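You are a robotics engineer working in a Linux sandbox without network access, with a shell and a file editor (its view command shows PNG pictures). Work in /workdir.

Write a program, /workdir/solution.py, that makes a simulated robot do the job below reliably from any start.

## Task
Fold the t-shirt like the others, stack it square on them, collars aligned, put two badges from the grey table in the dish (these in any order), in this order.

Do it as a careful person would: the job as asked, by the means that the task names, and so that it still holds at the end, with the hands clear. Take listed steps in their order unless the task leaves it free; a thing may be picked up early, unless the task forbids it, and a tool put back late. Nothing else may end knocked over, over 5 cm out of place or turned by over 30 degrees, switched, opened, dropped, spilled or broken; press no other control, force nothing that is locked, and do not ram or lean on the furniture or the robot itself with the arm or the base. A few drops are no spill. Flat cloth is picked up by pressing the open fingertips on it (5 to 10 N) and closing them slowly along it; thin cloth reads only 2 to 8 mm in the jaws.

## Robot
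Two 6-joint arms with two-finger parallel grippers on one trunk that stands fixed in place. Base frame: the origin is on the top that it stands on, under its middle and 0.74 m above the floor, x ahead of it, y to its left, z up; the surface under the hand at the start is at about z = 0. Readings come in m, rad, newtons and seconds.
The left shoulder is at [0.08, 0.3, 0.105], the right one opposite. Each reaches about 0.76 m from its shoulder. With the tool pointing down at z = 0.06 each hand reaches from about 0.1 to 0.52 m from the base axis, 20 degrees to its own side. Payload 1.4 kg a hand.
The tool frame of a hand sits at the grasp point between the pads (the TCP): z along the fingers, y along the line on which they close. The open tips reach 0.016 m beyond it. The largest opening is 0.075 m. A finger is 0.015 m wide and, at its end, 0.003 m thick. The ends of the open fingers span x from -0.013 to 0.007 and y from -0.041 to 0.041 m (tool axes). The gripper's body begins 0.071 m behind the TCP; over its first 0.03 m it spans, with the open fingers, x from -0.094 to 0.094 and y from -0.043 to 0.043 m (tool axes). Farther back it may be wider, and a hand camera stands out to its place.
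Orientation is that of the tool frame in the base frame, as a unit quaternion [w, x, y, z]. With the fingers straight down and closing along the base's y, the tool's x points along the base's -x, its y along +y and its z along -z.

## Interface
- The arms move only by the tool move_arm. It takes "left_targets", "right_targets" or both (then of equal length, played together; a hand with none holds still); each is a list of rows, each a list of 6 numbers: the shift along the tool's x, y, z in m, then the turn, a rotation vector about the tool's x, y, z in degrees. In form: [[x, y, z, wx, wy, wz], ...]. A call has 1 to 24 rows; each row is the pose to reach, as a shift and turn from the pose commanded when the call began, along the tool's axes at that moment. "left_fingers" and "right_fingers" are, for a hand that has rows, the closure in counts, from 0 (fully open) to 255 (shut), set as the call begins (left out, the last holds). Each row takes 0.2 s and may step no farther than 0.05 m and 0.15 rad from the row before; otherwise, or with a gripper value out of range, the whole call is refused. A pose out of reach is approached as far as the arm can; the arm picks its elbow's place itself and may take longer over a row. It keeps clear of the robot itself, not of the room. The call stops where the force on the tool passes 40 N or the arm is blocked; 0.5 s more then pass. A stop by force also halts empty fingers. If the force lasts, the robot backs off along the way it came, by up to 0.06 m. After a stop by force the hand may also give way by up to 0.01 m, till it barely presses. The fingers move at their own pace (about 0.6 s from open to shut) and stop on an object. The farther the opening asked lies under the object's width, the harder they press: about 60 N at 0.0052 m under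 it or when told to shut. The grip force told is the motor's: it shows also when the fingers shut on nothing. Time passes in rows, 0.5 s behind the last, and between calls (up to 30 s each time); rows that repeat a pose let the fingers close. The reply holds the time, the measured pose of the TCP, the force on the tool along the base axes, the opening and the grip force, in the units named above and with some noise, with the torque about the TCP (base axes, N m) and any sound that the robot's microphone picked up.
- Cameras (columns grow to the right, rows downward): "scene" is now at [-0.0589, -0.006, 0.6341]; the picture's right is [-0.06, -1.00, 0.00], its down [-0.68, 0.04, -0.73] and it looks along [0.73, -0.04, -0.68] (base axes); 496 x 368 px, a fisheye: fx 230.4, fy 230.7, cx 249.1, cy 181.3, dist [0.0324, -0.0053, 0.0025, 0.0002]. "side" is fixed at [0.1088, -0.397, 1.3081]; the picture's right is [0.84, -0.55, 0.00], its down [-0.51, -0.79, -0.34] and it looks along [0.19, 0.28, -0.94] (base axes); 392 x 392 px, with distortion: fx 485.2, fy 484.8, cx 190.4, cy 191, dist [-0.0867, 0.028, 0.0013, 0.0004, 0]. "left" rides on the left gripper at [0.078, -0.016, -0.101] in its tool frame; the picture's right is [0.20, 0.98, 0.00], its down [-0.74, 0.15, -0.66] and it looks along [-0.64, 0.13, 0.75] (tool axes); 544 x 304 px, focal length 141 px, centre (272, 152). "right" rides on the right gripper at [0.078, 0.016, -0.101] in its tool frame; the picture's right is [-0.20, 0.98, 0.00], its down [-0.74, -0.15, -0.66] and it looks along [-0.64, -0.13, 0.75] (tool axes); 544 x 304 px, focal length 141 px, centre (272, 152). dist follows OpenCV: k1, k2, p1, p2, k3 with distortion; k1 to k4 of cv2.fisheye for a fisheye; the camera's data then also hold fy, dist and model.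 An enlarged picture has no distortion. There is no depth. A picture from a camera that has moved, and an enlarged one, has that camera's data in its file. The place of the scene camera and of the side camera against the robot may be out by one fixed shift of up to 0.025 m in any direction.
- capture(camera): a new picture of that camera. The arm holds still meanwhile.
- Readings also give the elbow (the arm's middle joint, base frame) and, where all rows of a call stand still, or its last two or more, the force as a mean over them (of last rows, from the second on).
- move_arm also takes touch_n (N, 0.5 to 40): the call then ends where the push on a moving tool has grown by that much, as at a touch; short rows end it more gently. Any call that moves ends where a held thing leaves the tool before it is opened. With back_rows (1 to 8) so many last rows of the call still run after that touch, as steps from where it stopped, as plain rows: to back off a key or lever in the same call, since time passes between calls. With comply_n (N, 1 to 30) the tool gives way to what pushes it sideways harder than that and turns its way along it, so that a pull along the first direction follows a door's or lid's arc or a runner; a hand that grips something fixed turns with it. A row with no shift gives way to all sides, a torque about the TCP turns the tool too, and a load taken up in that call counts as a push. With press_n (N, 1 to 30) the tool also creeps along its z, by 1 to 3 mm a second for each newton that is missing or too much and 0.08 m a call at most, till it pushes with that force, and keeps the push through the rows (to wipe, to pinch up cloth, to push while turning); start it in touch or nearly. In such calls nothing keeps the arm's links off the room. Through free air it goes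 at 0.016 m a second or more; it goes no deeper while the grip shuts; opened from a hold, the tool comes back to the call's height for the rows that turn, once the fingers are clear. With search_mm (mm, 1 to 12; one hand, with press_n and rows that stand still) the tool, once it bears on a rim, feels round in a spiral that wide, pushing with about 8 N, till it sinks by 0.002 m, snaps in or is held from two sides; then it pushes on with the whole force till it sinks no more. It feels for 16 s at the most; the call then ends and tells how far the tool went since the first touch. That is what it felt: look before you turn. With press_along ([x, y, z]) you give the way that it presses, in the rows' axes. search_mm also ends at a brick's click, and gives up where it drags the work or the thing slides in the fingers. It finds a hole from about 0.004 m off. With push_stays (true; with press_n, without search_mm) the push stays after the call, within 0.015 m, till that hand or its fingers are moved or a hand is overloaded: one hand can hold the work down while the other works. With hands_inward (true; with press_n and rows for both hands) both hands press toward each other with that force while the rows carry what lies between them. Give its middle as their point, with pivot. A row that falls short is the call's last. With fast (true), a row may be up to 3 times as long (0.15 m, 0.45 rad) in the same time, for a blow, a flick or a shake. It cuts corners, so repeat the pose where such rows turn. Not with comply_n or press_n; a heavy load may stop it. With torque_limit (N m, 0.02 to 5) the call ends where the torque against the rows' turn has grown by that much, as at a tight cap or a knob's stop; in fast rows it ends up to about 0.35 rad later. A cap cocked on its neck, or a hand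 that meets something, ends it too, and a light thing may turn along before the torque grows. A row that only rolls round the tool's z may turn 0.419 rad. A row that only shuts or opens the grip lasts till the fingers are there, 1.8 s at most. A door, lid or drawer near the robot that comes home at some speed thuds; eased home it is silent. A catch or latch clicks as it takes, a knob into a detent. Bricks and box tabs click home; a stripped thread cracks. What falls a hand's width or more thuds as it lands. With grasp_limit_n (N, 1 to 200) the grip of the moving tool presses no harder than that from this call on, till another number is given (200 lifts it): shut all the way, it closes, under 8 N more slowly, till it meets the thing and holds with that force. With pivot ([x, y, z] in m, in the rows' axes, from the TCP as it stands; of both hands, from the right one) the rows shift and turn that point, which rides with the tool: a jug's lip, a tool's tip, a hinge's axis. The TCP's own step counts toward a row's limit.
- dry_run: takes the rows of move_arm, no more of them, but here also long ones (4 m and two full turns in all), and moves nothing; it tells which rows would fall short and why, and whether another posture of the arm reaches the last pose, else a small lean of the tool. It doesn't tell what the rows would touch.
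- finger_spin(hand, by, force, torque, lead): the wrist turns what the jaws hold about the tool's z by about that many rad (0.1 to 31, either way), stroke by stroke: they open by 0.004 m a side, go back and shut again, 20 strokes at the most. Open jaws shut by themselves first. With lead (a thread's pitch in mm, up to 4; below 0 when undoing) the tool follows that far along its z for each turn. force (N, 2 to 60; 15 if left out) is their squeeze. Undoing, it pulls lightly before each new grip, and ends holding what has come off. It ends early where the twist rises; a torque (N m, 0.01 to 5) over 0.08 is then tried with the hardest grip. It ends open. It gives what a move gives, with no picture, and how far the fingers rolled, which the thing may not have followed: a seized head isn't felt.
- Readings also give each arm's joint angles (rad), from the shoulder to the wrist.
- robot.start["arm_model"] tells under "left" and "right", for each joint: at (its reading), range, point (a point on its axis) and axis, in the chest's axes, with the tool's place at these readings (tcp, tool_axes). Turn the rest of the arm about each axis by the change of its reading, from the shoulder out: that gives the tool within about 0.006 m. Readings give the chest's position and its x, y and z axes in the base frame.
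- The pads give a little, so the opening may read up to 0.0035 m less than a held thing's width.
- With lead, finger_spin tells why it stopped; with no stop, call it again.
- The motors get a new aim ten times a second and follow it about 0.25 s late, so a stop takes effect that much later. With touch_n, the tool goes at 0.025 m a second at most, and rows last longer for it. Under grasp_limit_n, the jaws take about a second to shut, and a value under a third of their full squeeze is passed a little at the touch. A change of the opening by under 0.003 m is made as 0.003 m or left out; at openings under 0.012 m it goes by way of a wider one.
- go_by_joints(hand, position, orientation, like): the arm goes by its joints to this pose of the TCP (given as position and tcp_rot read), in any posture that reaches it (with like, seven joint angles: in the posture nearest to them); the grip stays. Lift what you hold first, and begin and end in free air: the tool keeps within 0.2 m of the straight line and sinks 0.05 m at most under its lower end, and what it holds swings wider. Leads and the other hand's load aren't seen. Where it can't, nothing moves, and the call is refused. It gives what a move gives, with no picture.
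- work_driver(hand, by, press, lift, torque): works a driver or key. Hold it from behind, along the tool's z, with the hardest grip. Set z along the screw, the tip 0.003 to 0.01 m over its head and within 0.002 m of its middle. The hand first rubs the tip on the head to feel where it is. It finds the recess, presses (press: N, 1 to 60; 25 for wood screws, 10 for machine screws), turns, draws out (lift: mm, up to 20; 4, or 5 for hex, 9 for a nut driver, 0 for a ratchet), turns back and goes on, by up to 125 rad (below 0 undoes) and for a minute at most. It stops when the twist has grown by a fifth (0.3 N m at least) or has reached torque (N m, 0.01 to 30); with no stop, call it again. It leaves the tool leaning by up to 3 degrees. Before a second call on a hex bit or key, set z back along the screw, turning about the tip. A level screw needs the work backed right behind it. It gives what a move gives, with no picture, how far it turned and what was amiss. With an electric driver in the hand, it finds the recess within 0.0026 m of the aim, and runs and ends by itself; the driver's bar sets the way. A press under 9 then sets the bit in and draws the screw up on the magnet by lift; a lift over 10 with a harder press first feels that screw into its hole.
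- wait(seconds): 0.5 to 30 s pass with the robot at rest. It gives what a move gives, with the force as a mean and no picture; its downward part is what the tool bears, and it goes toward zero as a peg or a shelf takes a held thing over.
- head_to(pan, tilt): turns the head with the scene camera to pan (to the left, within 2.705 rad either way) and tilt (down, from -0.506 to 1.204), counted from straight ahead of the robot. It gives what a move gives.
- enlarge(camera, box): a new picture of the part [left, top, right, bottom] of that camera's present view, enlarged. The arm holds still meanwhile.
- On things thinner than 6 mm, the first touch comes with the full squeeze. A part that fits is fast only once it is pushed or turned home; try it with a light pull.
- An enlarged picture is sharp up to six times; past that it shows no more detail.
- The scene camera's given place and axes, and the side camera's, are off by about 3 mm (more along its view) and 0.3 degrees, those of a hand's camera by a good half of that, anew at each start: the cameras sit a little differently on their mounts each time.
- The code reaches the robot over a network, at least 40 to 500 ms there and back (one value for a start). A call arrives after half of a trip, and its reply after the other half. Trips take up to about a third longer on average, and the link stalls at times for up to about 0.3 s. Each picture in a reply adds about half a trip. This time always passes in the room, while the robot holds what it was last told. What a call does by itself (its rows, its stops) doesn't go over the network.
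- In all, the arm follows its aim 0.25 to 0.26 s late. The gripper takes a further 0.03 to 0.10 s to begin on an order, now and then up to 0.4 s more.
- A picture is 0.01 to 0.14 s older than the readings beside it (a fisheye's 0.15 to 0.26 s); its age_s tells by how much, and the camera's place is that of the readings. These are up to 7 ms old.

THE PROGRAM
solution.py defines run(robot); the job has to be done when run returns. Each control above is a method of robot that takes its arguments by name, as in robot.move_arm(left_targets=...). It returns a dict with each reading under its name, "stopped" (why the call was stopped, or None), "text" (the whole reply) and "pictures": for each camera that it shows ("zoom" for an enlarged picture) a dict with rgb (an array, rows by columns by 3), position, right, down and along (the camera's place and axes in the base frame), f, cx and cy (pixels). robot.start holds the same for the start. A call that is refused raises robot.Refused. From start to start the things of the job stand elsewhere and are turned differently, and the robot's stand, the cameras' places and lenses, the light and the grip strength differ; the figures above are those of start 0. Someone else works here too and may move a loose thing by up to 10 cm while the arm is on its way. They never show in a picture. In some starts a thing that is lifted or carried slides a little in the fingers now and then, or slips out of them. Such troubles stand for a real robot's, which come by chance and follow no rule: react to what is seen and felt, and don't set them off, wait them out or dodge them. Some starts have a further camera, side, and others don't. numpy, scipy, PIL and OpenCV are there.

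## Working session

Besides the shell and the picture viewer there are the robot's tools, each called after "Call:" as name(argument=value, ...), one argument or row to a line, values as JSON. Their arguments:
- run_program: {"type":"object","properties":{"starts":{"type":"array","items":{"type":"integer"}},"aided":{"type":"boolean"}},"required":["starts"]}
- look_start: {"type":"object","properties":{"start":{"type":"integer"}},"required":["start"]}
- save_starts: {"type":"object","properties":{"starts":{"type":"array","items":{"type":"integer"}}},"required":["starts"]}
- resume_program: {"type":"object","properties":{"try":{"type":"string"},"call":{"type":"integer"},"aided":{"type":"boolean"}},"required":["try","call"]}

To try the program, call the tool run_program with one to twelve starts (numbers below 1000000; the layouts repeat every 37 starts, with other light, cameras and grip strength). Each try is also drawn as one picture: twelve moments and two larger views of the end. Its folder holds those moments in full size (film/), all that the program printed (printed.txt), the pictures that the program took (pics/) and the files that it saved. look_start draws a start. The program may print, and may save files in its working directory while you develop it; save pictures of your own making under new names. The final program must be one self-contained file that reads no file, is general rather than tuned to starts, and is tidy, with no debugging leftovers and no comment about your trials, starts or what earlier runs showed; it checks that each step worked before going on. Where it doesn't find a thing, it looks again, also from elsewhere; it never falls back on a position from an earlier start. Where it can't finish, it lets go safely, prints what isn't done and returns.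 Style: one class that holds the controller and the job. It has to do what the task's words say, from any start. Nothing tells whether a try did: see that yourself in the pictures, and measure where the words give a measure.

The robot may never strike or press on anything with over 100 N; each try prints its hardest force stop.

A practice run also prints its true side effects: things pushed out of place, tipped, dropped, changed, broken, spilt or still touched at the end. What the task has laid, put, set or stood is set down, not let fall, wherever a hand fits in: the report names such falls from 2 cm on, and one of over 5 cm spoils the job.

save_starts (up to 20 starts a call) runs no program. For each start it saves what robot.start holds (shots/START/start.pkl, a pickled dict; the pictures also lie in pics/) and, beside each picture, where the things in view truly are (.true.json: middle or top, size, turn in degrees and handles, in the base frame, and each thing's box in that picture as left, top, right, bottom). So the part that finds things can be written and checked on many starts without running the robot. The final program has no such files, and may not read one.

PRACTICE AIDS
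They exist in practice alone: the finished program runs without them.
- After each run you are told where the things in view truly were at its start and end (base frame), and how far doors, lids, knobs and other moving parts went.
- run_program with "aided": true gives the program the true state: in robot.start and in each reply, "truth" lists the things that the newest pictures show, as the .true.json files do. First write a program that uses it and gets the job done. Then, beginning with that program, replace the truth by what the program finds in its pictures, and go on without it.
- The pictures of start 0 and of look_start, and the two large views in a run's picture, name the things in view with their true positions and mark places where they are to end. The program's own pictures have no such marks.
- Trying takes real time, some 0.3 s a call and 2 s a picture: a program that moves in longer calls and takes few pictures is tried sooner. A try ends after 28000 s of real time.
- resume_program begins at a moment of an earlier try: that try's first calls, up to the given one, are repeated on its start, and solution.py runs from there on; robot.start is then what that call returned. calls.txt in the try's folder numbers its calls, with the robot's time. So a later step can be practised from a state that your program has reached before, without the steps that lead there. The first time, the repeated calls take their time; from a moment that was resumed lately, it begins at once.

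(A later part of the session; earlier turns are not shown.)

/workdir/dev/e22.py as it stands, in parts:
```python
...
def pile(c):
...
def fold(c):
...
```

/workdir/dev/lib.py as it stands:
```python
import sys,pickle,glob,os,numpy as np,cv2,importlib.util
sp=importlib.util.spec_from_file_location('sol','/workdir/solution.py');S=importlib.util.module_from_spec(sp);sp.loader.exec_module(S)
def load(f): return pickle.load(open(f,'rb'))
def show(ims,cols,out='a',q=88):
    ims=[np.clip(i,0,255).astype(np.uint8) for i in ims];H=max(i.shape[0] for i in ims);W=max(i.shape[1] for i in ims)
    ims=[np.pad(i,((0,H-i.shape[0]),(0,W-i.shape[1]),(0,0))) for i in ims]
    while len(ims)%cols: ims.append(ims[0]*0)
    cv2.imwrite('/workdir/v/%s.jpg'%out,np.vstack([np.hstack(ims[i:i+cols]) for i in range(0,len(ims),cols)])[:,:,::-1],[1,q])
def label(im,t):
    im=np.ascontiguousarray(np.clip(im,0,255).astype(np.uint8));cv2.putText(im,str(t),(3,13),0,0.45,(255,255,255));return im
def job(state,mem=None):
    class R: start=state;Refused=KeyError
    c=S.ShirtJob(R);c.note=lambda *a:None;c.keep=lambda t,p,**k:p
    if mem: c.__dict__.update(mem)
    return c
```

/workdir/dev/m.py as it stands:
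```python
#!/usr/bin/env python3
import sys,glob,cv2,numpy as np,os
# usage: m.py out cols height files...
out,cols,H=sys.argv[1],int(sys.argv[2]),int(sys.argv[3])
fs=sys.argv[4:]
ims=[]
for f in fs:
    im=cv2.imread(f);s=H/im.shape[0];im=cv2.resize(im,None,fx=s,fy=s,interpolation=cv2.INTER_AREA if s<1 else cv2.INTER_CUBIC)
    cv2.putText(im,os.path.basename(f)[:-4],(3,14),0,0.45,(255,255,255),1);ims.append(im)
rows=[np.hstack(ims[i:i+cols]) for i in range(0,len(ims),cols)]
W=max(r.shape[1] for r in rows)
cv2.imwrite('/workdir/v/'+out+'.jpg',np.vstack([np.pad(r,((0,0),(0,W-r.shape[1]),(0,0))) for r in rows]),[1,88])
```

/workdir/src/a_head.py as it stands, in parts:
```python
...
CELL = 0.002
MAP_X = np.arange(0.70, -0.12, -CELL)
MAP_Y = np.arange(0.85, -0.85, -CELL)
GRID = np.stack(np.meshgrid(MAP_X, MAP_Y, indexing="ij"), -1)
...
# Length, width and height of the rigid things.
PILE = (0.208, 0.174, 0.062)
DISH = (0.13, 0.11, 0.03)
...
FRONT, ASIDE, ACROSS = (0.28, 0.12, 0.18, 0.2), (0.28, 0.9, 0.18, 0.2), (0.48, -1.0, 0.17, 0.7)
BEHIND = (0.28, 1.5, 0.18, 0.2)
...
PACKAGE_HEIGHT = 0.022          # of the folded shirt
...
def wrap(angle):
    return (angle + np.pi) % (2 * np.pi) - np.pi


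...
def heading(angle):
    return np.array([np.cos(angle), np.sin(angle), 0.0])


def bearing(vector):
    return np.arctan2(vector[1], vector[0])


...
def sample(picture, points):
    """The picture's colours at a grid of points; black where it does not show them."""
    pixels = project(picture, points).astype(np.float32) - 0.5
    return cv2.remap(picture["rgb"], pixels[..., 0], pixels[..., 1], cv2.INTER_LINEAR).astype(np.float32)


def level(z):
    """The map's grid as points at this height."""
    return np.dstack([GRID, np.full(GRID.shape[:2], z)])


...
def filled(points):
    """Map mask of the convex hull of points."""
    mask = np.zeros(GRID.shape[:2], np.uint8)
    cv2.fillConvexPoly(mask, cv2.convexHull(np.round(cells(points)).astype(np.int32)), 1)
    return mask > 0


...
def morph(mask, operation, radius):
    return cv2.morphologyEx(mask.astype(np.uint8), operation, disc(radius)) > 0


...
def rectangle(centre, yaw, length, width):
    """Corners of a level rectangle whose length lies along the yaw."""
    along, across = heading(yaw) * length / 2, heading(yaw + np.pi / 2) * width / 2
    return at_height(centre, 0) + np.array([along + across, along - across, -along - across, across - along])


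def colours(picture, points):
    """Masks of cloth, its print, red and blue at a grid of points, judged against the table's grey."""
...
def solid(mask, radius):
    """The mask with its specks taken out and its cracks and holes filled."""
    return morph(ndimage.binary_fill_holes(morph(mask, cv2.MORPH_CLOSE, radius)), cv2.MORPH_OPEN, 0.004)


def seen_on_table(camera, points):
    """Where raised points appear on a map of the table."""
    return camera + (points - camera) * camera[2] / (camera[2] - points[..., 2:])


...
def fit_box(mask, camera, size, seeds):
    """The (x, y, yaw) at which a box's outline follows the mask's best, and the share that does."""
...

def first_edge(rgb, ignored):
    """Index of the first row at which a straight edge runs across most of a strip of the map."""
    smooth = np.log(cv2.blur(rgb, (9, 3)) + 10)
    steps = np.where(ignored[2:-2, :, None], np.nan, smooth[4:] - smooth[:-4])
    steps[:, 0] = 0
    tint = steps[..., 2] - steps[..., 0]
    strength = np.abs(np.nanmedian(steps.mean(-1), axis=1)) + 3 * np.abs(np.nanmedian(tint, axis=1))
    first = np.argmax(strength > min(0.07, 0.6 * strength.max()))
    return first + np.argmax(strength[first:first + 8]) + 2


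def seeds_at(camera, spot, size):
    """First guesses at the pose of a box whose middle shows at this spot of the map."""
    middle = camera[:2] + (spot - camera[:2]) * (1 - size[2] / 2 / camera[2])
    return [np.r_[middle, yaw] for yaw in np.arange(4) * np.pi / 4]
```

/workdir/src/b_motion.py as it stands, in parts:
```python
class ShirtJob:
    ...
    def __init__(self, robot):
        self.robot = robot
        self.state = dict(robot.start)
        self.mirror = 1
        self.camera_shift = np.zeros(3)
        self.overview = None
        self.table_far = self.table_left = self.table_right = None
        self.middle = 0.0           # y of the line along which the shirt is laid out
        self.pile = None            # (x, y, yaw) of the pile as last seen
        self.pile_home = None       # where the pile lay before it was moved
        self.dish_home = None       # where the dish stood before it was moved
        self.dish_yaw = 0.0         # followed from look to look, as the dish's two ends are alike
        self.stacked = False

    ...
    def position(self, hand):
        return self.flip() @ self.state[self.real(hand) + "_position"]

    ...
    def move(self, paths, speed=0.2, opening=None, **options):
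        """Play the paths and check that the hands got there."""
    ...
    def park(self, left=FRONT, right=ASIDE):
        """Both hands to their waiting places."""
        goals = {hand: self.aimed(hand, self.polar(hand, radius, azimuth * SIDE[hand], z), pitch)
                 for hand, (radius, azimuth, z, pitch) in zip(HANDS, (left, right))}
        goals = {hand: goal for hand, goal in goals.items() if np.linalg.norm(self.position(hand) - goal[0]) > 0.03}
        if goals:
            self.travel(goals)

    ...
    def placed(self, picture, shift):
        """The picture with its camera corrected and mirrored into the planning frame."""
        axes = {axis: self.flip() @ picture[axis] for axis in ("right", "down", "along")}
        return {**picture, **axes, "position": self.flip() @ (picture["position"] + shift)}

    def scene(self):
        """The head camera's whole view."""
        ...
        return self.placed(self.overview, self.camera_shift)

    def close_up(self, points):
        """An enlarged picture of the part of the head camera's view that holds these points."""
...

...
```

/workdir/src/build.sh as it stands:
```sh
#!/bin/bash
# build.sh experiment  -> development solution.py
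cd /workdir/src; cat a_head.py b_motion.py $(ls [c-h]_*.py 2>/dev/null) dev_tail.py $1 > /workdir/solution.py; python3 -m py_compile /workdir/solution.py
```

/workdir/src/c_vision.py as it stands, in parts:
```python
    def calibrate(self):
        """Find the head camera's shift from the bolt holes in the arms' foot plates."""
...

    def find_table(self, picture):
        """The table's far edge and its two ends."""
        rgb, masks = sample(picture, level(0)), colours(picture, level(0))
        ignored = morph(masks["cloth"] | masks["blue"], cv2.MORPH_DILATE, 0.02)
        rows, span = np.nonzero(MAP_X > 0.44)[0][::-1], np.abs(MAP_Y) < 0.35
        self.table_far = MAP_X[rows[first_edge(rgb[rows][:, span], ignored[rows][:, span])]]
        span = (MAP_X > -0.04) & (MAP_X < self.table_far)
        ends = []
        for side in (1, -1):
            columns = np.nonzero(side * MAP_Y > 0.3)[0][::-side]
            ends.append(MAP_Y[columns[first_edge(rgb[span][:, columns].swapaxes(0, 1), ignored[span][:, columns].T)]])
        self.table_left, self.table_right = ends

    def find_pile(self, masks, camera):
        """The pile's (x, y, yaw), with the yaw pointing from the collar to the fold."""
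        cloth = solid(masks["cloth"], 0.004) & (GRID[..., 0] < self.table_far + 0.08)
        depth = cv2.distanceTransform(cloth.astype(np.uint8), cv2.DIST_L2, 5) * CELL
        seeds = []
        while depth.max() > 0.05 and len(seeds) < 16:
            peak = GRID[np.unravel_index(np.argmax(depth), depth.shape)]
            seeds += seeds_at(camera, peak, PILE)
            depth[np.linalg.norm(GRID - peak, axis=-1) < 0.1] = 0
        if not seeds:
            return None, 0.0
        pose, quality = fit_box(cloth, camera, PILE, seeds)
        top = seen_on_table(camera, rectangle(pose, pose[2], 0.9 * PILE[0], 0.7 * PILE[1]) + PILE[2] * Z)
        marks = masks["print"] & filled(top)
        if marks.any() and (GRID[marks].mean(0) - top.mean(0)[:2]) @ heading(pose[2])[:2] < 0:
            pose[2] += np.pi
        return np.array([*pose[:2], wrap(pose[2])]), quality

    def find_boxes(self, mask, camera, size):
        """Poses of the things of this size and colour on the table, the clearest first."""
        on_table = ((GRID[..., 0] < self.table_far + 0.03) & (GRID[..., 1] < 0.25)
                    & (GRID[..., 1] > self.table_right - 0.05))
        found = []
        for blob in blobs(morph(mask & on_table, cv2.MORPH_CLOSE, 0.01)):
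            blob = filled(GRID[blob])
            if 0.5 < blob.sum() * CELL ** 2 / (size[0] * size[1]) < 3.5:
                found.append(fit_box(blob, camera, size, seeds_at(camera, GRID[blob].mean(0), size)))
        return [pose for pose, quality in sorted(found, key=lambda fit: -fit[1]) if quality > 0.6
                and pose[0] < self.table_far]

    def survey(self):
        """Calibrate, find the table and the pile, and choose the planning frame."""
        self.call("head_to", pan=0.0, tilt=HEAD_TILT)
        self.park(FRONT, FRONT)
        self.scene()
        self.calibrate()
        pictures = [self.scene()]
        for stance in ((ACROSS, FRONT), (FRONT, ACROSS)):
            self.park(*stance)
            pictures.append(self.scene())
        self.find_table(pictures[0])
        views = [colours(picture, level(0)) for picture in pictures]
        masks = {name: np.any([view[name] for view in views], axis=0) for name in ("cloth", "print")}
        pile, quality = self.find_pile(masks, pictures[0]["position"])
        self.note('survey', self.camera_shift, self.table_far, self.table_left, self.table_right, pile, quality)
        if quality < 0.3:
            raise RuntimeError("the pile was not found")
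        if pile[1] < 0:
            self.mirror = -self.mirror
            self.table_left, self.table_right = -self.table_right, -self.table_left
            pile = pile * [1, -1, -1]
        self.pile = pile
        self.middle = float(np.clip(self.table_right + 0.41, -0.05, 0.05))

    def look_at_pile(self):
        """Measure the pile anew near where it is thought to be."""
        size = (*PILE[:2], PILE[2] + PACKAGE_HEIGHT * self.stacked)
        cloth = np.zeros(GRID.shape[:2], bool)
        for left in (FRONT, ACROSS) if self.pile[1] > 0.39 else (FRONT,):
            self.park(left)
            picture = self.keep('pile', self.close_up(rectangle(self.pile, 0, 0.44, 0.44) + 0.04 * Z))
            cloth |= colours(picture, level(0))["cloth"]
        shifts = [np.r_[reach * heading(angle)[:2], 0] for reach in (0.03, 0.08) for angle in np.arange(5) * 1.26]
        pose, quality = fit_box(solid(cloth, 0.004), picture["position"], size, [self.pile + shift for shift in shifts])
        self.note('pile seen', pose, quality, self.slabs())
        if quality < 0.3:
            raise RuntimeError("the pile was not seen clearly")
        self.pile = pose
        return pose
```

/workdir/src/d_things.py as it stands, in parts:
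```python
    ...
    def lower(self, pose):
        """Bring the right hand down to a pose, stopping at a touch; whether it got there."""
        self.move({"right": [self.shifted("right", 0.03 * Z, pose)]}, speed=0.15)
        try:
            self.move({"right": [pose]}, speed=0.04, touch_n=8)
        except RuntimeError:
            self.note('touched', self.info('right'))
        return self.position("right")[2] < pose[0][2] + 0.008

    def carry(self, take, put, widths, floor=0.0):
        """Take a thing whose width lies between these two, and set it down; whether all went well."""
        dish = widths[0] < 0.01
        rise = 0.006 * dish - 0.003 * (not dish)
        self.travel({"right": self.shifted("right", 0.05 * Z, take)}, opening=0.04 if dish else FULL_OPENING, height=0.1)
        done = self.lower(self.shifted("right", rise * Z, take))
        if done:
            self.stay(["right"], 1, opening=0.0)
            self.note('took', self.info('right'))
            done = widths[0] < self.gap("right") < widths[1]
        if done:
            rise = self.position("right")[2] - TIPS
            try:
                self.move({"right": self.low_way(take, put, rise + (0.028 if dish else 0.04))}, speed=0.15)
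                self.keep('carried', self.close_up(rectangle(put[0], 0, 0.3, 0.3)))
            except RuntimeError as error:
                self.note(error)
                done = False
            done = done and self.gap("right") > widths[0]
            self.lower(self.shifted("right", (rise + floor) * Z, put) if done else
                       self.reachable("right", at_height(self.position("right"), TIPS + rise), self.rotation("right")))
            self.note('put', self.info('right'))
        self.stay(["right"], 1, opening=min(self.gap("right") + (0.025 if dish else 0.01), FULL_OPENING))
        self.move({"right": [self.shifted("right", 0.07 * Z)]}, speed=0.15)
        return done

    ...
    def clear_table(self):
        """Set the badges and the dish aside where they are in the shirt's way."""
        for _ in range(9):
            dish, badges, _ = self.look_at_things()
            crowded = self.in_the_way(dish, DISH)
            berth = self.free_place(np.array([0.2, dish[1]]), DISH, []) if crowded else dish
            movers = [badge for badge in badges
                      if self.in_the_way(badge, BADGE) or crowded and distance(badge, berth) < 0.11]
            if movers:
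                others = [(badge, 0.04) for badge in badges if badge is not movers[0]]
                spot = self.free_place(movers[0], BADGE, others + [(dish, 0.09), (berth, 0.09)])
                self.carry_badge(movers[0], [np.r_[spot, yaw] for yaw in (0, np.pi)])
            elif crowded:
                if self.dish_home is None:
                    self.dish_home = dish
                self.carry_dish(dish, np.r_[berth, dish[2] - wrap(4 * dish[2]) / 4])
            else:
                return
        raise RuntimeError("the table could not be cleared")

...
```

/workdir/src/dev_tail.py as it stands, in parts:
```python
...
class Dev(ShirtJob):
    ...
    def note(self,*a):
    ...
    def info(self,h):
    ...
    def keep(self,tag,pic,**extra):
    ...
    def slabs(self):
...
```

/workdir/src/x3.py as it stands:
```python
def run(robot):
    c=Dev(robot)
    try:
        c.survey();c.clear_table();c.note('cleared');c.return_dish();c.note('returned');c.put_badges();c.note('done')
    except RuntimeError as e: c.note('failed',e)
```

```bash
cd /workdir; python3 dev/m.py a 4 370 $(ls runs/038_start13/k*things.jpg | tail -4) $(ls runs/038_start25/k*things.jpg | sed -n '3p') $(ls runs/038_start7/k*things.jpg | tail -2) $(ls runs/038_start9/k*things.jpg | tail -1) $(ls runs/038_start7/pics/*scene.png | sed -n '3,5p') $(ls runs/038_start13/pics/*scene.png | sed -n '4p'); cat dev/t_rigid.py
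```

```text
import sys,time;sys.path.insert(0,'/workdir/dev')
from lib import *
np.set_printoptions(precision=3,suppress=True,linewidth=200)
def err(p,t,off=0,per=180): return '(%3.0f %3.0f %3.0f)'%(*(1000*(p[:2]-t['centre'][:2])),(np.degrees(p[2])-t['yaw']-off+per/2)%per-per/2)
for d in sorted(glob.glob('/workdir/runs/029_*')):
    K=[load(f) for f in sorted(glob.glob(d+'/k*.pkl'))];c=job(K[0][1]);it=iter([K[1][0],K[2][0]]);c.close_up=lambda p:next(it);c.calibrate()
    P=[c.placed(K[i][0],c.camera_shift) for i in (0,4,5)];c.find_table(P[0]);t0=time.time()
    M=[S.colours(p,S.level(0)) for p in P];m={k:M[0][k]|M[1][k]|M[2][k] for k in M[0]};cam=P[0]['position']
    T={}
    for k in K:
        for t in k[1]['truth']: T[t['name'],tuple(t.get('centre',[0]))]=t
    tr=lambda n,p:min([t for t in T.values() if t['name']==n],key=lambda t:S.distance(t['centre'],p)-5*t['centre'][2])
    p,q=c.find_pile(m,cam);out='pile %s %.2f'%(err(p,tr('folded yellow t-shirt',p),-90,360),q)
    for n,col,sz in(('dish','blue',S.DISH),('badge','red',S.BADGE)): out+=' %s '%n[0]+''.join(err(p,tr(n,p)) for p in c.find_boxes(m[col],cam,sz))
    print(d[-7:],(c.camera_shift*1000).round(),'%.2f %.2f %.2f'%(c.table_far,c.table_left,c.table_right),out,'%.1f'%(time.time()-t0))
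```

View /workdir/v/a.jpg

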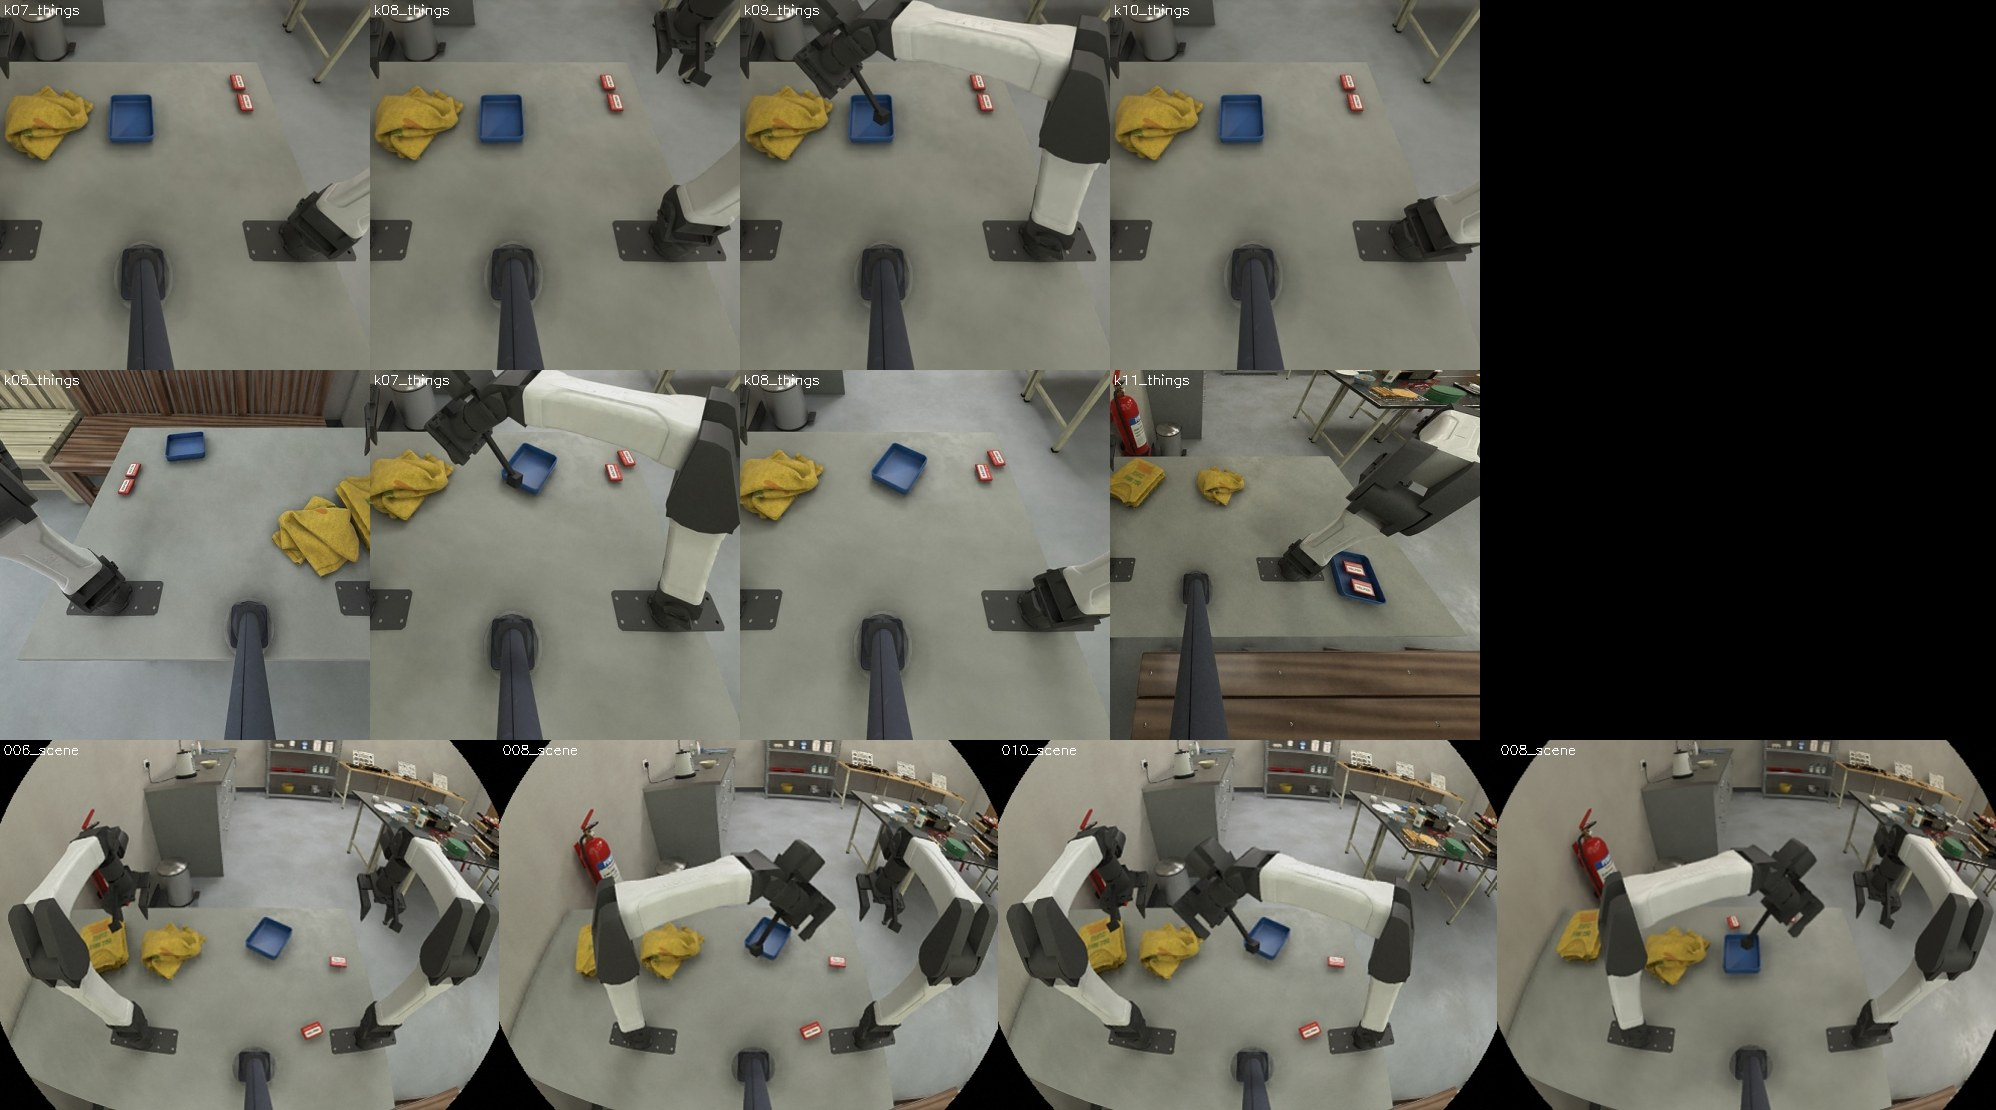

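```bash
cd /workdir; python3 - <<'EOF'
p='/workdir/src/a_head.py';s=open(p).read()
a=s.index("def first_edge");b=s.index("def seeds_at")
s=s[:a]+'''def edge_strength(rgb, ignored):
    """For each row of a strip of the map, how strongly a straight edge runs across most of it."""
    smooth = np.log(cv2.blur(rgb, (9, 3)) + 10)
    steps = np.where(ignored[2:-2, :, None], np.nan, smooth[4:] - smooth[:-4])
    steps[:, 0] = 0
    tint = steps[..., 2] - steps[..., 0]
    return np.pad(np.abs(np.nanmedian(steps.mean(-1), axis=1)) + 3 * np.abs(np.nanmedian(tint, axis=1)), 2)


'''+s[b:]
s=s.replace("PILE = (0.208","TABLE_LENGTH = 1.195\nPILE = (0.208")
open(p,'w').write(s)
p='/workdir/src/c_vision.py';s=open(p).read()
a=s.index("    def find_table");b=s.index("    def find_pile")
s=s[:a]+'''    def find_table(self, pictures):
        """The table's far edge and its two ends, from pictures in which the arms hide different parts."""
        maps = [sample(picture, level(0)) for picture in pictures]
        masks = colours(pictures[0], level(0))
        ignored = morph(masks["cloth"] | masks["blue"], cv2.MORPH_DILATE, 0.02)
        rows, span = np.nonzero(MAP_X > 0.44)[0][::-1], np.abs(MAP_Y) < 0.35
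        strength = edge_strength(maps[0][rows][:, span], ignored[rows][:, span])
        first = np.argmax(strength > min(0.07, 0.6 * strength.max()))
        self.table_far = MAP_X[rows[first + np.argmax(strength[first:first + 8])]]
        span = (MAP_X > -0.04) & (MAP_X < self.table_far)
        strength = np.mean([edge_strength(rgb[span].swapaxes(0, 1), ignored[span].T) for rgb in maps], axis=0)
        strength = np.sqrt(strength * (np.abs(MAP_Y) > 0.32))
        apart = int(TABLE_LENGTH / CELL)
        near = ndimage.maximum_filter1d(strength, 15)
        left = np.argmax(near[:-apart] + near[apart:] + 0.3 * (strength[:-apart] + strength[apart:]))
        self.table_left, self.table_right = MAP_Y[left], MAP_Y[left + apart]

'''+s[b:]
s=s.replace("self.find_table(pictures[0])","self.find_table(pictures)")
a=s.index("    def find_pile");b=s.index("    def find_boxes")
s=s[:a]+'''    def find_pile(self, masks, camera, near=None):
        """The pile's (x, y, yaw), with the yaw pointing from the collar to the fold."""
        cloth = solid(masks["cloth"], 0.004) & (GRID[..., 0] < self.table_far + 0.08)
        depth = cv2.distanceTransform(cloth.astype(np.uint8), cv2.DIST_L2, 5) * CELL
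        if near is not None:
            depth[np.linalg.norm(GRID - near[:2], axis=-1) > 0.15] = 0
        seeds = []
        while depth.max() > 0.05 and len(seeds) < 16:
            peak = GRID[np.unravel_index(np.argmax(depth), depth.shape)]
            seeds += seeds_at(camera, peak, PILE)
            depth[np.linalg.norm(GRID - peak, axis=-1) < 0.1] = 0
        if not seeds:
            raise RuntimeError("the pile was not found")
        pose = fit_box(cloth, camera, PILE, seeds)[0]
        top = seen_on_table(camera, rectangle(pose, pose[2], 0.9 * PILE[0], 0.9 * PILE[1]) + PILE[2] * Z)
        marks = masks["print"] & filled(top)
        if marks.any():
            towards_fold = bearing(GRID[marks].mean(0) - top.mean(0)[:2])
            pose[2] += np.pi / 2 * np.round(wrap(towards_fold - pose[2]) / (np.pi / 2))
        return fit_box(cloth, camera, PILE, [pose])

'''+s[b:]
s=s.replace("(GRID[..., 1] > self.table_right - 0.05))","(GRID[..., 1] > self.table_right - 0.02))")
s=s.replace("morph(mask & on_table, cv2.MORPH_CLOSE, 0.01)","morph(mask & on_table, cv2.MORPH_CLOSE, 0.06 * size[0] + 0.002)")
s=s.replace("and pose[0] < self.table_far]","and pose[0] < self.table_far and pose[1] > self.table_right]")
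a=s.index("        if quality < 0.3:\n            raise RuntimeError(\"the pile was not found\")")
s=s[:a]+'''        if pile[1] < 0:
            self.mirror = -self.mirror
            self.table_left, self.table_right = -self.table_right, -self.table_left
        self.pile = pile * [1, self.mirror, self.mirror]
        self.middle = float(np.clip(self.table_right + 0.41, -0.05, 0.05))
        self.look_at_pile(anew=True)

    def look_at_pile(self, anew=False):
        """Measure the pile near where it is thought to be."""
        self.park(BEHIND if self.pile[1] > 0.36 and self.table_left > 0.67 else FRONT)
        picture = self.keep('pile', self.close_up(rectangle(self.pile, 0, 0.46, 0.46) + 0.04 * Z))
        masks, camera = colours(picture, level(0)), picture["position"]
        if anew:
            pose, quality = self.find_pile(masks, camera, self.pile)
        else:
            size = (*PILE[:2], PILE[2] + PACKAGE_HEIGHT * self.stacked)
            shifts = [np.r_[reach * heading(angle)[:2], 0] for reach in (0.03, 0.08) for angle in np.arange(5) * 1.26]
            pose, quality = fit_box(solid(masks["cloth"], 0.004), camera, size, [self.pile + shift for shift in shifts])
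        self.note('pile seen', pose, quality, self.slabs())
        if quality < 0.3:
            raise RuntimeError("the pile was not seen clearly")
        self.pile = np.array([*pose[:2], wrap(pose[2])])
        return self.pile
'''
s=s.replace('''        self.park(FRONT, FRONT)
        self.scene()
''','''        self.mirror = 1
        self.park(FRONT, FRONT)
        self.scene()
''')
s=s.replace("pictures = [self.scene()]","pictures = [self.keep('survey', self.scene())]").replace("pictures.append(self.scene())","pictures.append(self.keep('survey', self.scene()))")
open(p,'w').write(s)
p='/workdir/src/d_things.py';s=open(p).read()
s=s.replace("(badge, 0.04) for badge","(badge, 0.065) for badge")
a=s.index("        try:\n            self.move({\"right\": [pose]}, speed=0.04");b=s.index("    def carry(")
s=s[:a]+'''        for _ in range(2):
            try:
                self.move({"right": [pose]}, speed=0.04, touch_n=14)
            except RuntimeError:
                self.note('touched', self.info('right'))
            if self.position("right")[2] < pose[0][2] + 0.008:
                return True
        return False

'''+s[b:]
open(p,'w').write(s)
EOF
src/build.sh x3.py
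python3 - <<'EOF'
import sys;sys.path.insert(0,'/workdir/dev')
from lib import *
for d in sorted(glob.glob('/workdir/runs/029_*')):
    K=[load(f) for f in sorted(glob.glob(d+'/k*.pkl'))];c=job(K[0][1]);it=iter([K[1][0],K[2][0]]);c.close_up=lambda p:next(it);c.calibrate()
    P=[c.placed(K[i][0],c.camera_shift) for i in (0,4,5)];c.find_table(P);print(d[-7:],'%.3f %.3f %.3f'%(c.table_far,c.table_left,c.table_right),end=' | ')
EOF
```

```text
_start0 0.598 0.682 -0.512 | _start1 0.548 0.834 -0.360 | start13 0.546 0.834 -0.360 | start18 0.500 0.686 -0.508 | _start2 0.596 0.486 -0.708 | start21 0.652 0.358 -0.836 | start25 0.644 0.460 -0.734 | start27 0.598 0.486 -0.708 | start30 0.546 0.834 -0.360 | start31 0.546 0.740 -0.454 | start36 0.596 0.686 -0.508 | _start9 0.598 0.484 -0.710 | 
```

Call:
run_program(
  starts=[13,25,7,22,3],
  aided=true,
)

```text
start 13: the program ran to its end; ended at 132 s after 109 calls; force stops 0; side effects: none; picture: runs/039_start13/film.png
truly, at the start (base frame, m): yellow t-shirt middle [0.327, 0.248, 0.022], its own corners (two of the hem, then the upper outer ends) [[0.378, 0.27, 0.003], [0.322, 0.243, 0.002], [0.296, 0.311, 0.001], [0.367, 0.132, 0.002]], the middle of its top edge [0.28, 0.215, 0.002], 22% lying open; badge middle [0.489, -0.145, 0.008], turned -15.0 degrees; badge dish top [0.331, 0.026, 0.004], turned -179.0 degrees; badge middle [0.461, 0.058, 0.008], turned 19.0 degrees; dish middle [0.331, 0.026, 0.015], turned -179.0 degrees; folded yellow t-shirt middle [0.37, 0.605, 0.031], turned 93.0 degrees; folded yellow t-shirt middle [0.377, 0.612, 0.052], turned 92.0 degrees; folded yellow t-shirt middle [0.376, 0.613, 0.01], turned 90.0 degrees
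truly, at the end (base frame, m): yellow t-shirt middle [0.327, 0.248, 0.022], its own corners (two of the hem, then the upper outer ends) [[0.378, 0.27, 0.003], [0.322, 0.243, 0.002], [0.296, 0.311, 0.001], [0.367, 0.132, 0.002]], the middle of its top edge [0.28, 0.215, 0.002], 22% lying open; badge middle [0.306, 0.035, 0.012], turned 88.0 degrees; badge dish top [0.329, 0.033, 0.004], turned -180.0 degrees; badge middle [0.351, 0.033, 0.012], turned 96.0 degrees; folded yellow t-shirt middle [0.377, 0.612, 0.052], turned 92.0 degrees; folded yellow t-shirt middle [0.37, 0.605, 0.031], turned 93.0 degrees; folded yellow t-shirt middle [0.376, 0.613, 0.01], turned 90.0 degrees; dish middle [0.329, 0.033, 0.015], turned -180.0 degrees

start 25: the program ran to its end; ended at 176 s after 110 calls; force stops 0; side effects: none; picture: runs/039_start25/film.png
truly, at the start (base frame, m): yellow t-shirt middle [0.214, -0.187, 0.022], its own corners (two of the hem, then the upper outer ends) [[0.158, -0.194, 0.003], [0.219, -0.183, 0.002], [0.226, -0.256, 0.001], [0.206, -0.064, 0.002]], the middle of its top edge [0.268, -0.168, 0.002], 22% lying open; badge middle [0.338, 0.254, 0.008], turned -133.0 degrees; badge dish top [0.53, 0.221, 0.004], turned 99.0 degrees; badge middle [0.114, 0.078, 0.008], turned 153.0 degrees; folded yellow t-shirt middle [0.274, -0.363, 0.052], turned -78.0 degrees; folded yellow t-shirt middle [0.279, -0.352, 0.031], turned -77.0 degrees; folded yellow t-shirt middle [0.276, -0.359, 0.01], turned -80.0 degrees; dish middle [0.53, 0.221, 0.015], turned 99.0 degrees
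truly, at the end (base frame, m): yellow t-shirt middle [0.214, -0.187, 0.022], its own corners (two of the hem, then the upper outer ends) [[0.158, -0.194, 0.003], [0.219, -0.183, 0.002], [0.226, -0.256, 0.001], [0.206, -0.064, 0.002]], the middle of its top edge [0.268, -0.168, 0.002], 22% lying open; badge middle [0.522, 0.195, 0.012], turned 175.0 degrees; badge dish top [0.527, 0.216, 0.004], turned 91.0 degrees; badge middle [0.524, 0.241, 0.012], turned 174.0 degrees; folded yellow t-shirt middle [0.274, -0.363, 0.052], turned -78.0 degrees; folded yellow t-shirt middle [0.279, -0.352, 0.031], turned -77.0 degrees; folded yellow t-shirt middle [0.276, -0.359, 0.01], turned -80.0 degrees; dish middle [0.527, 0.216, 0.015], turned 91.0 degrees

start 7: the program ran to its end; ended at 166 s after 110 calls; force stops 0; side effects: none; picture: runs/039_start7/film.png
truly, at the start (base frame, m): yellow t-shirt middle [0.349, 0.276, 0.022], its own corners (two of the hem, then the upper outer ends) [[0.401, 0.298, 0.003], [0.345, 0.271, 0.002], [0.318, 0.339, 0.001], [0.391, 0.16, 0.002]], the middle of its top edge [0.303, 0.242, 0.002], 22% lying open; badge middle [0.093, -0.151, 0.008], turned -71.0 degrees; badge dish top [0.396, -0.051, 0.004], turned 149.0 degrees; badge middle [0.303, -0.264, 0.008], turned 81.0 degrees; folded yellow t-shirt middle [0.337, 0.521, 0.052], turned 113.0 degrees; folded yellow t-shirt middle [0.334, 0.518, 0.031], turned 114.0 degrees; folded yellow t-shirt middle [0.336, 0.524, 0.01], turned 111.0 degrees; dish middle [0.396, -0.051, 0.015], turned 149.0 degrees
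truly, at the end (base frame, m): yellow t-shirt middle [0.349, 0.276, 0.022], its own corners (two of the hem, then the upper outer ends) [[0.401, 0.298, 0.003], [0.345, 0.271, 0.002], [0.318, 0.339, 0.001], [0.391, 0.16, 0.002]], the middle of its top edge [0.303, 0.242, 0.002], 22% lying open; badge middle [0.373, -0.032, 0.012], turned -117.0 degrees; badge dish top [0.392, -0.047, 0.004], turned 149.0 degrees; badge middle [0.401, -0.07, 0.012], turned 53.0 degrees; folded yellow t-shirt middle [0.337, 0.521, 0.052], turned 113.0 degrees; folded yellow t-shirt middle [0.334, 0.518, 0.031], turned 114.0 degrees; folded yellow t-shirt middle [0.336, 0.524, 0.01], turned 111.0 degrees; dish middle [0.392, -0.047, 0.015], turned 149.0 degrees

start 22: the program ran to its end; ended at 142 s after 94 calls; force stops 0; side effects: none; picture: runs/039_start22/film.png
truly, at the start (base frame, m): yellow t-shirt middle [0.265, 0.252, 0.022], its own corners (two of the hem, then the upper outer ends) [[0.319, 0.267, 0.003], [0.26, 0.247, 0.002], [0.242, 0.319, 0.001], [0.29, 0.132, 0.002]], the middle of its top edge [0.214, 0.225, 0.002], 22% lying open; badge middle [0.395, -0.319, 0.008], turned 12.0 degrees; badge dish top [0.232, 0.015, 0.004], turned -76.0 degrees; badge middle [0.222, -0.165, 0.008], turned 137.0 degrees; dish middle [0.232, 0.015, 0.015], turned -76.0 degrees; folded yellow t-shirt middle [0.228, 0.61, 0.052], turned 63.0 degrees; folded yellow t-shirt middle [0.223, 0.604, 0.031], turned 64.0 degrees; folded yellow t-shirt middle [0.231, 0.607, 0.01], turned 61.0 degrees
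truly, at the end (base frame, m): yellow t-shirt middle [0.265, 0.252, 0.022], its own corners (two of the hem, then the upper outer ends) [[0.319, 0.267, 0.003], [0.26, 0.247, 0.002], [0.242, 0.319, 0.001], [0.29, 0.132, 0.002]], the middle of its top edge [0.214, 0.225, 0.002], 22% lying open; badge middle [0.211, 0.039, 0.012], turned -170.0 degrees; badge dish top [0.237, 0.019, 0.004], turned -74.0 degrees; badge middle [0.247, -0.004, 0.012], turned 17.0 degrees; folded yellow t-shirt middle [0.228, 0.61, 0.052], turned 63.0 degrees; folded yellow t-shirt middle [0.223, 0.604, 0.031], turned 64.0 degrees; folded yellow t-shirt middle [0.231, 0.607, 0.01], turned 61.0 degrees; dish middle [0.237, 0.019, 0.015], turned -74.0 degrees

start 3: the program ran to its end; ended at 126 s after 109 calls; force stops 0; side effects: none; picture: runs/039_start3/film.png
truly, at the start (base frame, m): yellow t-shirt middle [0.447, 0.047, 0.022], its own corners (two of the hem, then the upper outer ends) [[0.497, 0.071, 0.003], [0.443, 0.041, 0.002], [0.414, 0.109, 0.001], [0.493, -0.067, 0.002]], the middle of its top edge [0.402, 0.011, 0.002], 22% lying open; badge middle [0.462, -0.165, 0.008], turned 119.0 degrees; badge dish top [0.278, -0.208, 0.004], turned 83.0 degrees; badge middle [0.162, -0.005, 0.008], turned 105.0 degrees; dish middle [0.278, -0.208, 0.015], turned 83.0 degrees; folded yellow t-shirt middle [0.283, 0.433, 0.052], turned 101.0 degrees; folded yellow t-shirt middle [0.277, 0.422, 0.031], turned 102.0 degrees; folded yellow t-shirt middle [0.281, 0.429, 0.01], turned 100.0 degrees
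truly, at the end (base frame, m): yellow t-shirt middle [0.447, 0.047, 0.022], its own corners (two of the hem, then the upper outer ends) [[0.497, 0.071, 0.003], [0.443, 0.041, 0.002], [0.414, 0.109, 0.001], [0.493, -0.067, 0.002]], the middle of its top edge [0.402, 0.011, 0.002], 22% lying open; badge middle [0.277, -0.183, 0.012], turned -14.0 degrees; badge dish top [0.273, -0.207, 0.004], turned 80.0 degrees; badge middle [0.268, -0.23, 0.012], turned -14.0 degrees; folded yellow t-shirt middle [0.283, 0.433, 0.052], turned 101.0 degrees; folded yellow t-shirt middle [0.277, 0.422, 0.031], turned 102.0 degrees; folded yellow t-shirt middle [0.281, 0.429, 0.01], turned 100.0 degrees; dish middle [0.273, -0.207, 0.015], turned 80.0 degrees
```

```bash
cd /workdir; for d in $(ls -d runs/039*); do echo $d; grep -v things $d/log.txt | cut -c1-170; grep things $d/log.txt | tail -1| cut -c1-230; done
```

```text
runs/039_start13
[   10|   13| 10] survey [0.004, 0.009, -0.019] 0.546 0.834 -0.36 [0.378, 0.607, -0.219] 0.425
[   14|   16| 12] pile seen [0.384, 0.607, -0.229] 0.525 [(0.376, 0.613, 0.0), (0.37, 0.605, 0.05), (0.377, 0.612, 0.03)]
[   25|   26| 21] took r p[0.467, 0.06, 0.02] f[2.1, 3.0, 2.7] gap0.0329
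[   32|   32| 25] put r p[0.46, -0.278, 0.02] f[-0.7, -0.1, 2.2] gap0.0329
[   44|   42| 36] took r p[0.491, -0.146, 0.024] f[6.8, 2.6, 4.5] gap0.0329
[   49|   48| 40] put r p[0.37, -0.243, 0.025] f[0.1, 0.0, 1.9] gap0.0329
[   61|   57| 51] took r p[0.331, -0.025, 0.027] f[-1.3, -0.7, 0.4] gap0.0024
[   67|   64| 55] put r p[0.276, -0.362, 0.028] f[-0.3, 0.6, 2.9] gap0.0024
[   71|   69| 61] cleared
[   79|   76| 69] took r p[0.277, -0.357, 0.028] f[0.2, -0.7, 3.2] gap0.0024
[   86|   83| 73] put r p[0.329, -0.023, 0.032] f[-0.2, -0.5, 2.9] gap0.0024
[   90|   89| 79] returned
[  100|   95| 87] took r p[0.368, -0.238, 0.019] f[-0.1, 1.0, 0.0] gap0.0333
[  107|  102| 91] put r p[0.351, 0.032, 0.028] f[-1.3, -0.9, 1.5] gap0.0333
[  120|  112|101] took r p[0.456, -0.277, 0.022] f[-0.4, 0.8, 0.5] gap0.0333
[  126|  118|105] put r p[0.306, 0.033, 0.028] f[-0.1, -0.1, 1.3] gap0.0329
[  132|  122|109] done
[  132|  122|109] things [0.331, 0.032, 0.0] [] 2.512 [('d', 0.329, 0.033, 0.015, -3.14), ('b', 0.306, 0.035, 0.012, 1.54), ('b', 0.351, 0.033, 0.012, 1.68)]
runs/039_start22
[   11|   14| 10] survey [0.003, -0.006, -0.013] 0.546 0.834 -0.36 [0.228, 0.599, -0.427] 0.7
[   16|   17| 12] pile seen [0.324, 0.548, 2.688] 0.325 [(0.231, 0.607, -0.51), (0.223, 0.604, -0.45), (0.228, 0.61, -0.47)]
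[   30|   31| 21] took r p[0.224, -0.167, 0.019] f[0.2, 0.6, 0.9] gap0.0330
[   37|   39| 25] put r p[0.478, -0.278, 0.021] f[-0.4, 0.2, 2.8] gap0.0330
[   53|   50| 36] took r p[0.184, 0.002, 0.029] f[-2.0, -3.0, 0.0] gap0.0023
[   60|   57| 40] put r p[0.224, -0.314, 0.031] f[0.2, 0.8, 1.4] gap0.0023
[   67|   64| 46] cleared
[   79|   73| 54] took r p[0.227, -0.314, 0.03] f[-2.3, 0.8, -0.2] gap0.0023
[   86|   80| 58] put r p[0.183, 0.003, 0.033] f[1.0, 0.1, 4.6] gap0.0023
[   93|   87| 64] returned
[  105|   95| 72] took r p[0.395, -0.321, 0.019] f[-4.4, 0.7, -0.1] gap0.0330
[  113|  102| 76] put r p[0.245, -0.005, 0.026] f[0.9, 0.9, 1.6] gap0.0330
[  127|  112| 86] took r p[0.478, -0.281, 0.021] f[-5.7, 0.0, -0.4] gap0.0340
[  135|  119| 90] put r p[0.23, 0.043, 0.029] f[-0.4, -0.2, 1.0] gap0.0338
[  141|  124| 94] done
[  141|  124| 94] things [0.237, 0.019, -1.313] [] 2.39 [('d', 0.237, 0.019, 0.015, -1.29), ('b', 0.211, 0.039, 0.012, -2.97), ('b', 0.247, -0.004, 0.012, 0.3)]
runs/039_start25
[   13|   12| 10] survey [-0.005, 0.0, -0.011] 0.644 0.46 -0.734 [0.259, -0.356, -2.937] 0.6
[   17|   15| 12] pile seen [0.263, 0.36, -3.238] 0.525 [(0.276, 0.359, 2.97), (0.279, 0.352, 2.91), (0.274, 0.363, 2.93)]
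[   29|   24| 20] took r p[0.339, -0.255, 0.019] f[0.3, 0.5, 1.8] gap0.0330
[   36|   31| 24] put r p[0.352, -0.379, 0.019] f[-0.5, 0.3, 1.8] gap0.0330
[   53|   46| 35] took r p[0.113, -0.077, 0.021] f[-1.0, 1.1, 1.9] gap0.0332
[   62|   64| 39] put r p[0.441, -0.379, 0.022] f[1.0, -1.0, 0.5] gap0.0330
[   79|   79| 50] took r p[0.479, -0.214, 0.029] f[-2.2, 0.8, 1.1] gap0.0022
[   87|   90| 54] put r p[0.188, -0.415, 0.032] f[-1.8, 0.0, 9.9] gap0.0022
[   92|   97| 60] cleared
[  105|  106| 68] took r p[0.187, -0.413, 0.028] f[0.8, -0.1, 2.0] gap0.0022
[  113|  114| 72] put r p[0.478, -0.214, 0.031] f[-0.7, 0.6, 1.1] gap0.0022
[  119|  122| 78] returned
[  134|  136| 86] took r p[0.35, -0.379, 0.02] f[-0.4, 0.6, -0.8] gap0.0330
[  142|  147| 90] put r p[0.526, -0.191, 0.027] f[-0.2, 0.5, 1.0] gap0.0330
[  159|  164|100] took r p[0.434, -0.382, 0.019] f[0.5, 0.3, 0.4] gap0.0330
[  166|  173|104] put r p[0.525, -0.239, 0.024] f[6.4, -0.3, 0.4] gap0.0330
[  175|  181|110] done
[  175|  181|110] things [0.524, -0.215, 1.501] [] 1.715 [('d', 0.527, -0.216, 0.015, -1.59), ('b', 0.522, -0.195, 0.012, -3.05), ('b', 0.524, -0.241, 0.012, -3.04)]
runs/039_start3
[    9|    9| 10] survey [0.008, 0.003, -0.013] 0.598 0.684 -0.51 [0.275, 0.422, 0.192] 0.5
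[   13|   13| 12] pile seen [0.275, 0.425, 0.216] 0.5 [(0.281, 0.429, 0.17), (0.277, 0.422, 0.21), (0.283, 0.433, 0.19)]
[   25|   23| 21] took r p[0.163, -0.005, 0.02] f[-1.1, -3.2, 0.7] gap0.0331
[   32|   31| 25] put r p[0.352, -0.38, 0.021] f[-1.0, 1.0, 1.8] gap0.0331
[   44|   41| 36] took r p[0.466, -0.166, 0.02] f[4.4, 1.5, 3.0] gap0.0328
[   51|   48| 40] put r p[0.465, -0.38, 0.019] f[-6.2, 2.0, -0.1] gap0.0328
[   63|   58| 51] took r p[0.328, -0.216, 0.029] f[-1.0, -0.2, -0.1] gap0.0022
[   68|   68| 55] put r p[0.287, -0.416, 0.031] f[1.3, 0.5, 2.1] gap0.0022
[   72|   76| 61] cleared
[   81|   83| 69] took r p[0.287, -0.413, 0.029] f[-0.2, 0.7, 0.1] gap0.0022
[   86|   89| 73] put r p[0.327, -0.215, 0.031] f[0.3, -0.1, 1.2] gap0.0022
[   92|   95| 79] returned
[  100|  102| 87] took r p[0.359, -0.381, 0.02] f[-0.8, -0.3, 1.2] gap0.0331
[  105|  107| 91] put r p[0.279, -0.183, 0.026] f[0.0, 0.5, 1.3] gap0.0331
[  116|  116|101] took r p[0.47, -0.381, 0.02] f[-1.5, 0.0, 1.4] gap0.0331
[  122|  122|105] put r p[0.27, -0.23, 0.027] f[-0.2, -0.3, 1.9] gap0.0331
[  126|  126|109] done
[  126|  126|109] things [0.273, -0.207, 1.387] [] 2.205 [('d', 0.273, -0.207, 0.015, 1.4), ('b', 0.277, -0.183, 0.012, -0.24), ('b', 0.268, -0.23, 0.012, -0.24)]
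runs/039_start7
[   12|   14| 10] survey [0.009, 0.009, -0.018] 0.544 0.834 -0.36 [0.347, 0.527, 0.435] 0.475
[   17|   20| 12] pile seen [0.349, 0.519, 0.353] 0.575 [(0.336, 0.524, 0.37), (0.334, 0.518, 0.42), (0.337, 0.521, 0.4)]
[   32|   41| 22] took r p[0.098, -0.153, 0.021] f[-1.0, 0.2, 0.8] gap0.0333
[   41|   50| 26] put r p[0.393, -0.282, 0.02] f[0.3, -0.9, 1.3] gap0.0333
[   56|   62| 37] took r p[0.303, -0.266, 0.023] f[-0.3, 0.8, 0.8] gap0.0331
[   63|   69| 41] put r p[0.477, -0.32, 0.024] f[7.5, -0.7, 3.2] gap0.0331
[   79|   80| 52] took r p[0.374, -0.095, 0.03] f[-3.4, -2.3, 0.0] gap0.0025
[   86|   87| 56] put r p[0.273, -0.362, 0.032] f[0.4, -0.2, 1.1] gap0.0025
[   91|   94| 62] cleared
[  103|  102| 70] took r p[0.273, -0.359, 0.029] f[2.7, -0.6, 0.8] gap0.0023
[  110|  108| 74] stop r p[0.368, -0.096, 0.036] f[-5.5, -1.8, 0.8] gap0.0021
[  110|  108| 74] touched r p[0.368, -0.096, 0.036] f[-5.5, -1.8, 0.8] gap0.0021
[  110|  108| 74] put r p[0.368, -0.096, 0.036] f[-5.5, -1.8, 0.8] gap0.0021
[  116|  115| 80] returned
[  129|  126| 88] took r p[0.479, -0.322, 0.02] f[5.2, 0.9, 2.6] gap0.0350
[  137|  135| 92] put r p[0.411, -0.06, 0.025] f[0.5, 0.0, 1.1] gap0.0350
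[  151|  145|102] took r p[0.392, -0.285, 0.021] f[2.8, 0.5, 1.7] gap0.0331
[  159|  152|106] put r p[0.372, -0.037, 0.027] f[-0.5, 1.2, 1.2] gap0.0331
[  165|  157|110] done
[  165|  157|110] things [0.391, -0.047, -0.545] [] 2.377 [('d', 0.392, -0.047, 0.015, 2.6), ('b', 0.373, -0.032, 0.012, -2.04), ('b', 0.401, -0.07, 0.012, 0.93)]
```

```bash
cd /workdir; python3 - <<'EOF'
import sys;sys.path.insert(0,'/workdir/dev')
from lib import *
ims=[];ims2=[]
for s in (13,22,7,25):
    pic,st,mem,ex=load(glob.glob('runs/039_start%d/k04_pile.pkl'%s)[0]);ims.append(cv2.resize(pic['rgb'],None,fx=400/max(pic['rgb'].shape),fy=400/max(pic['rgb'].shape)))
    g=S.sample(pic,S.level(0))[20:380,0:360].copy();m=S.solid(S.colours(pic,S.level(0))['cloth'],0.004)[20:380,0:360]
    g[m^S.morph(m,cv2.MORPH_ERODE,0.002)]=(255,0,0);ims2.append(g)
show(ims+ims2,4)
EOF
```

```text
(no output)
```

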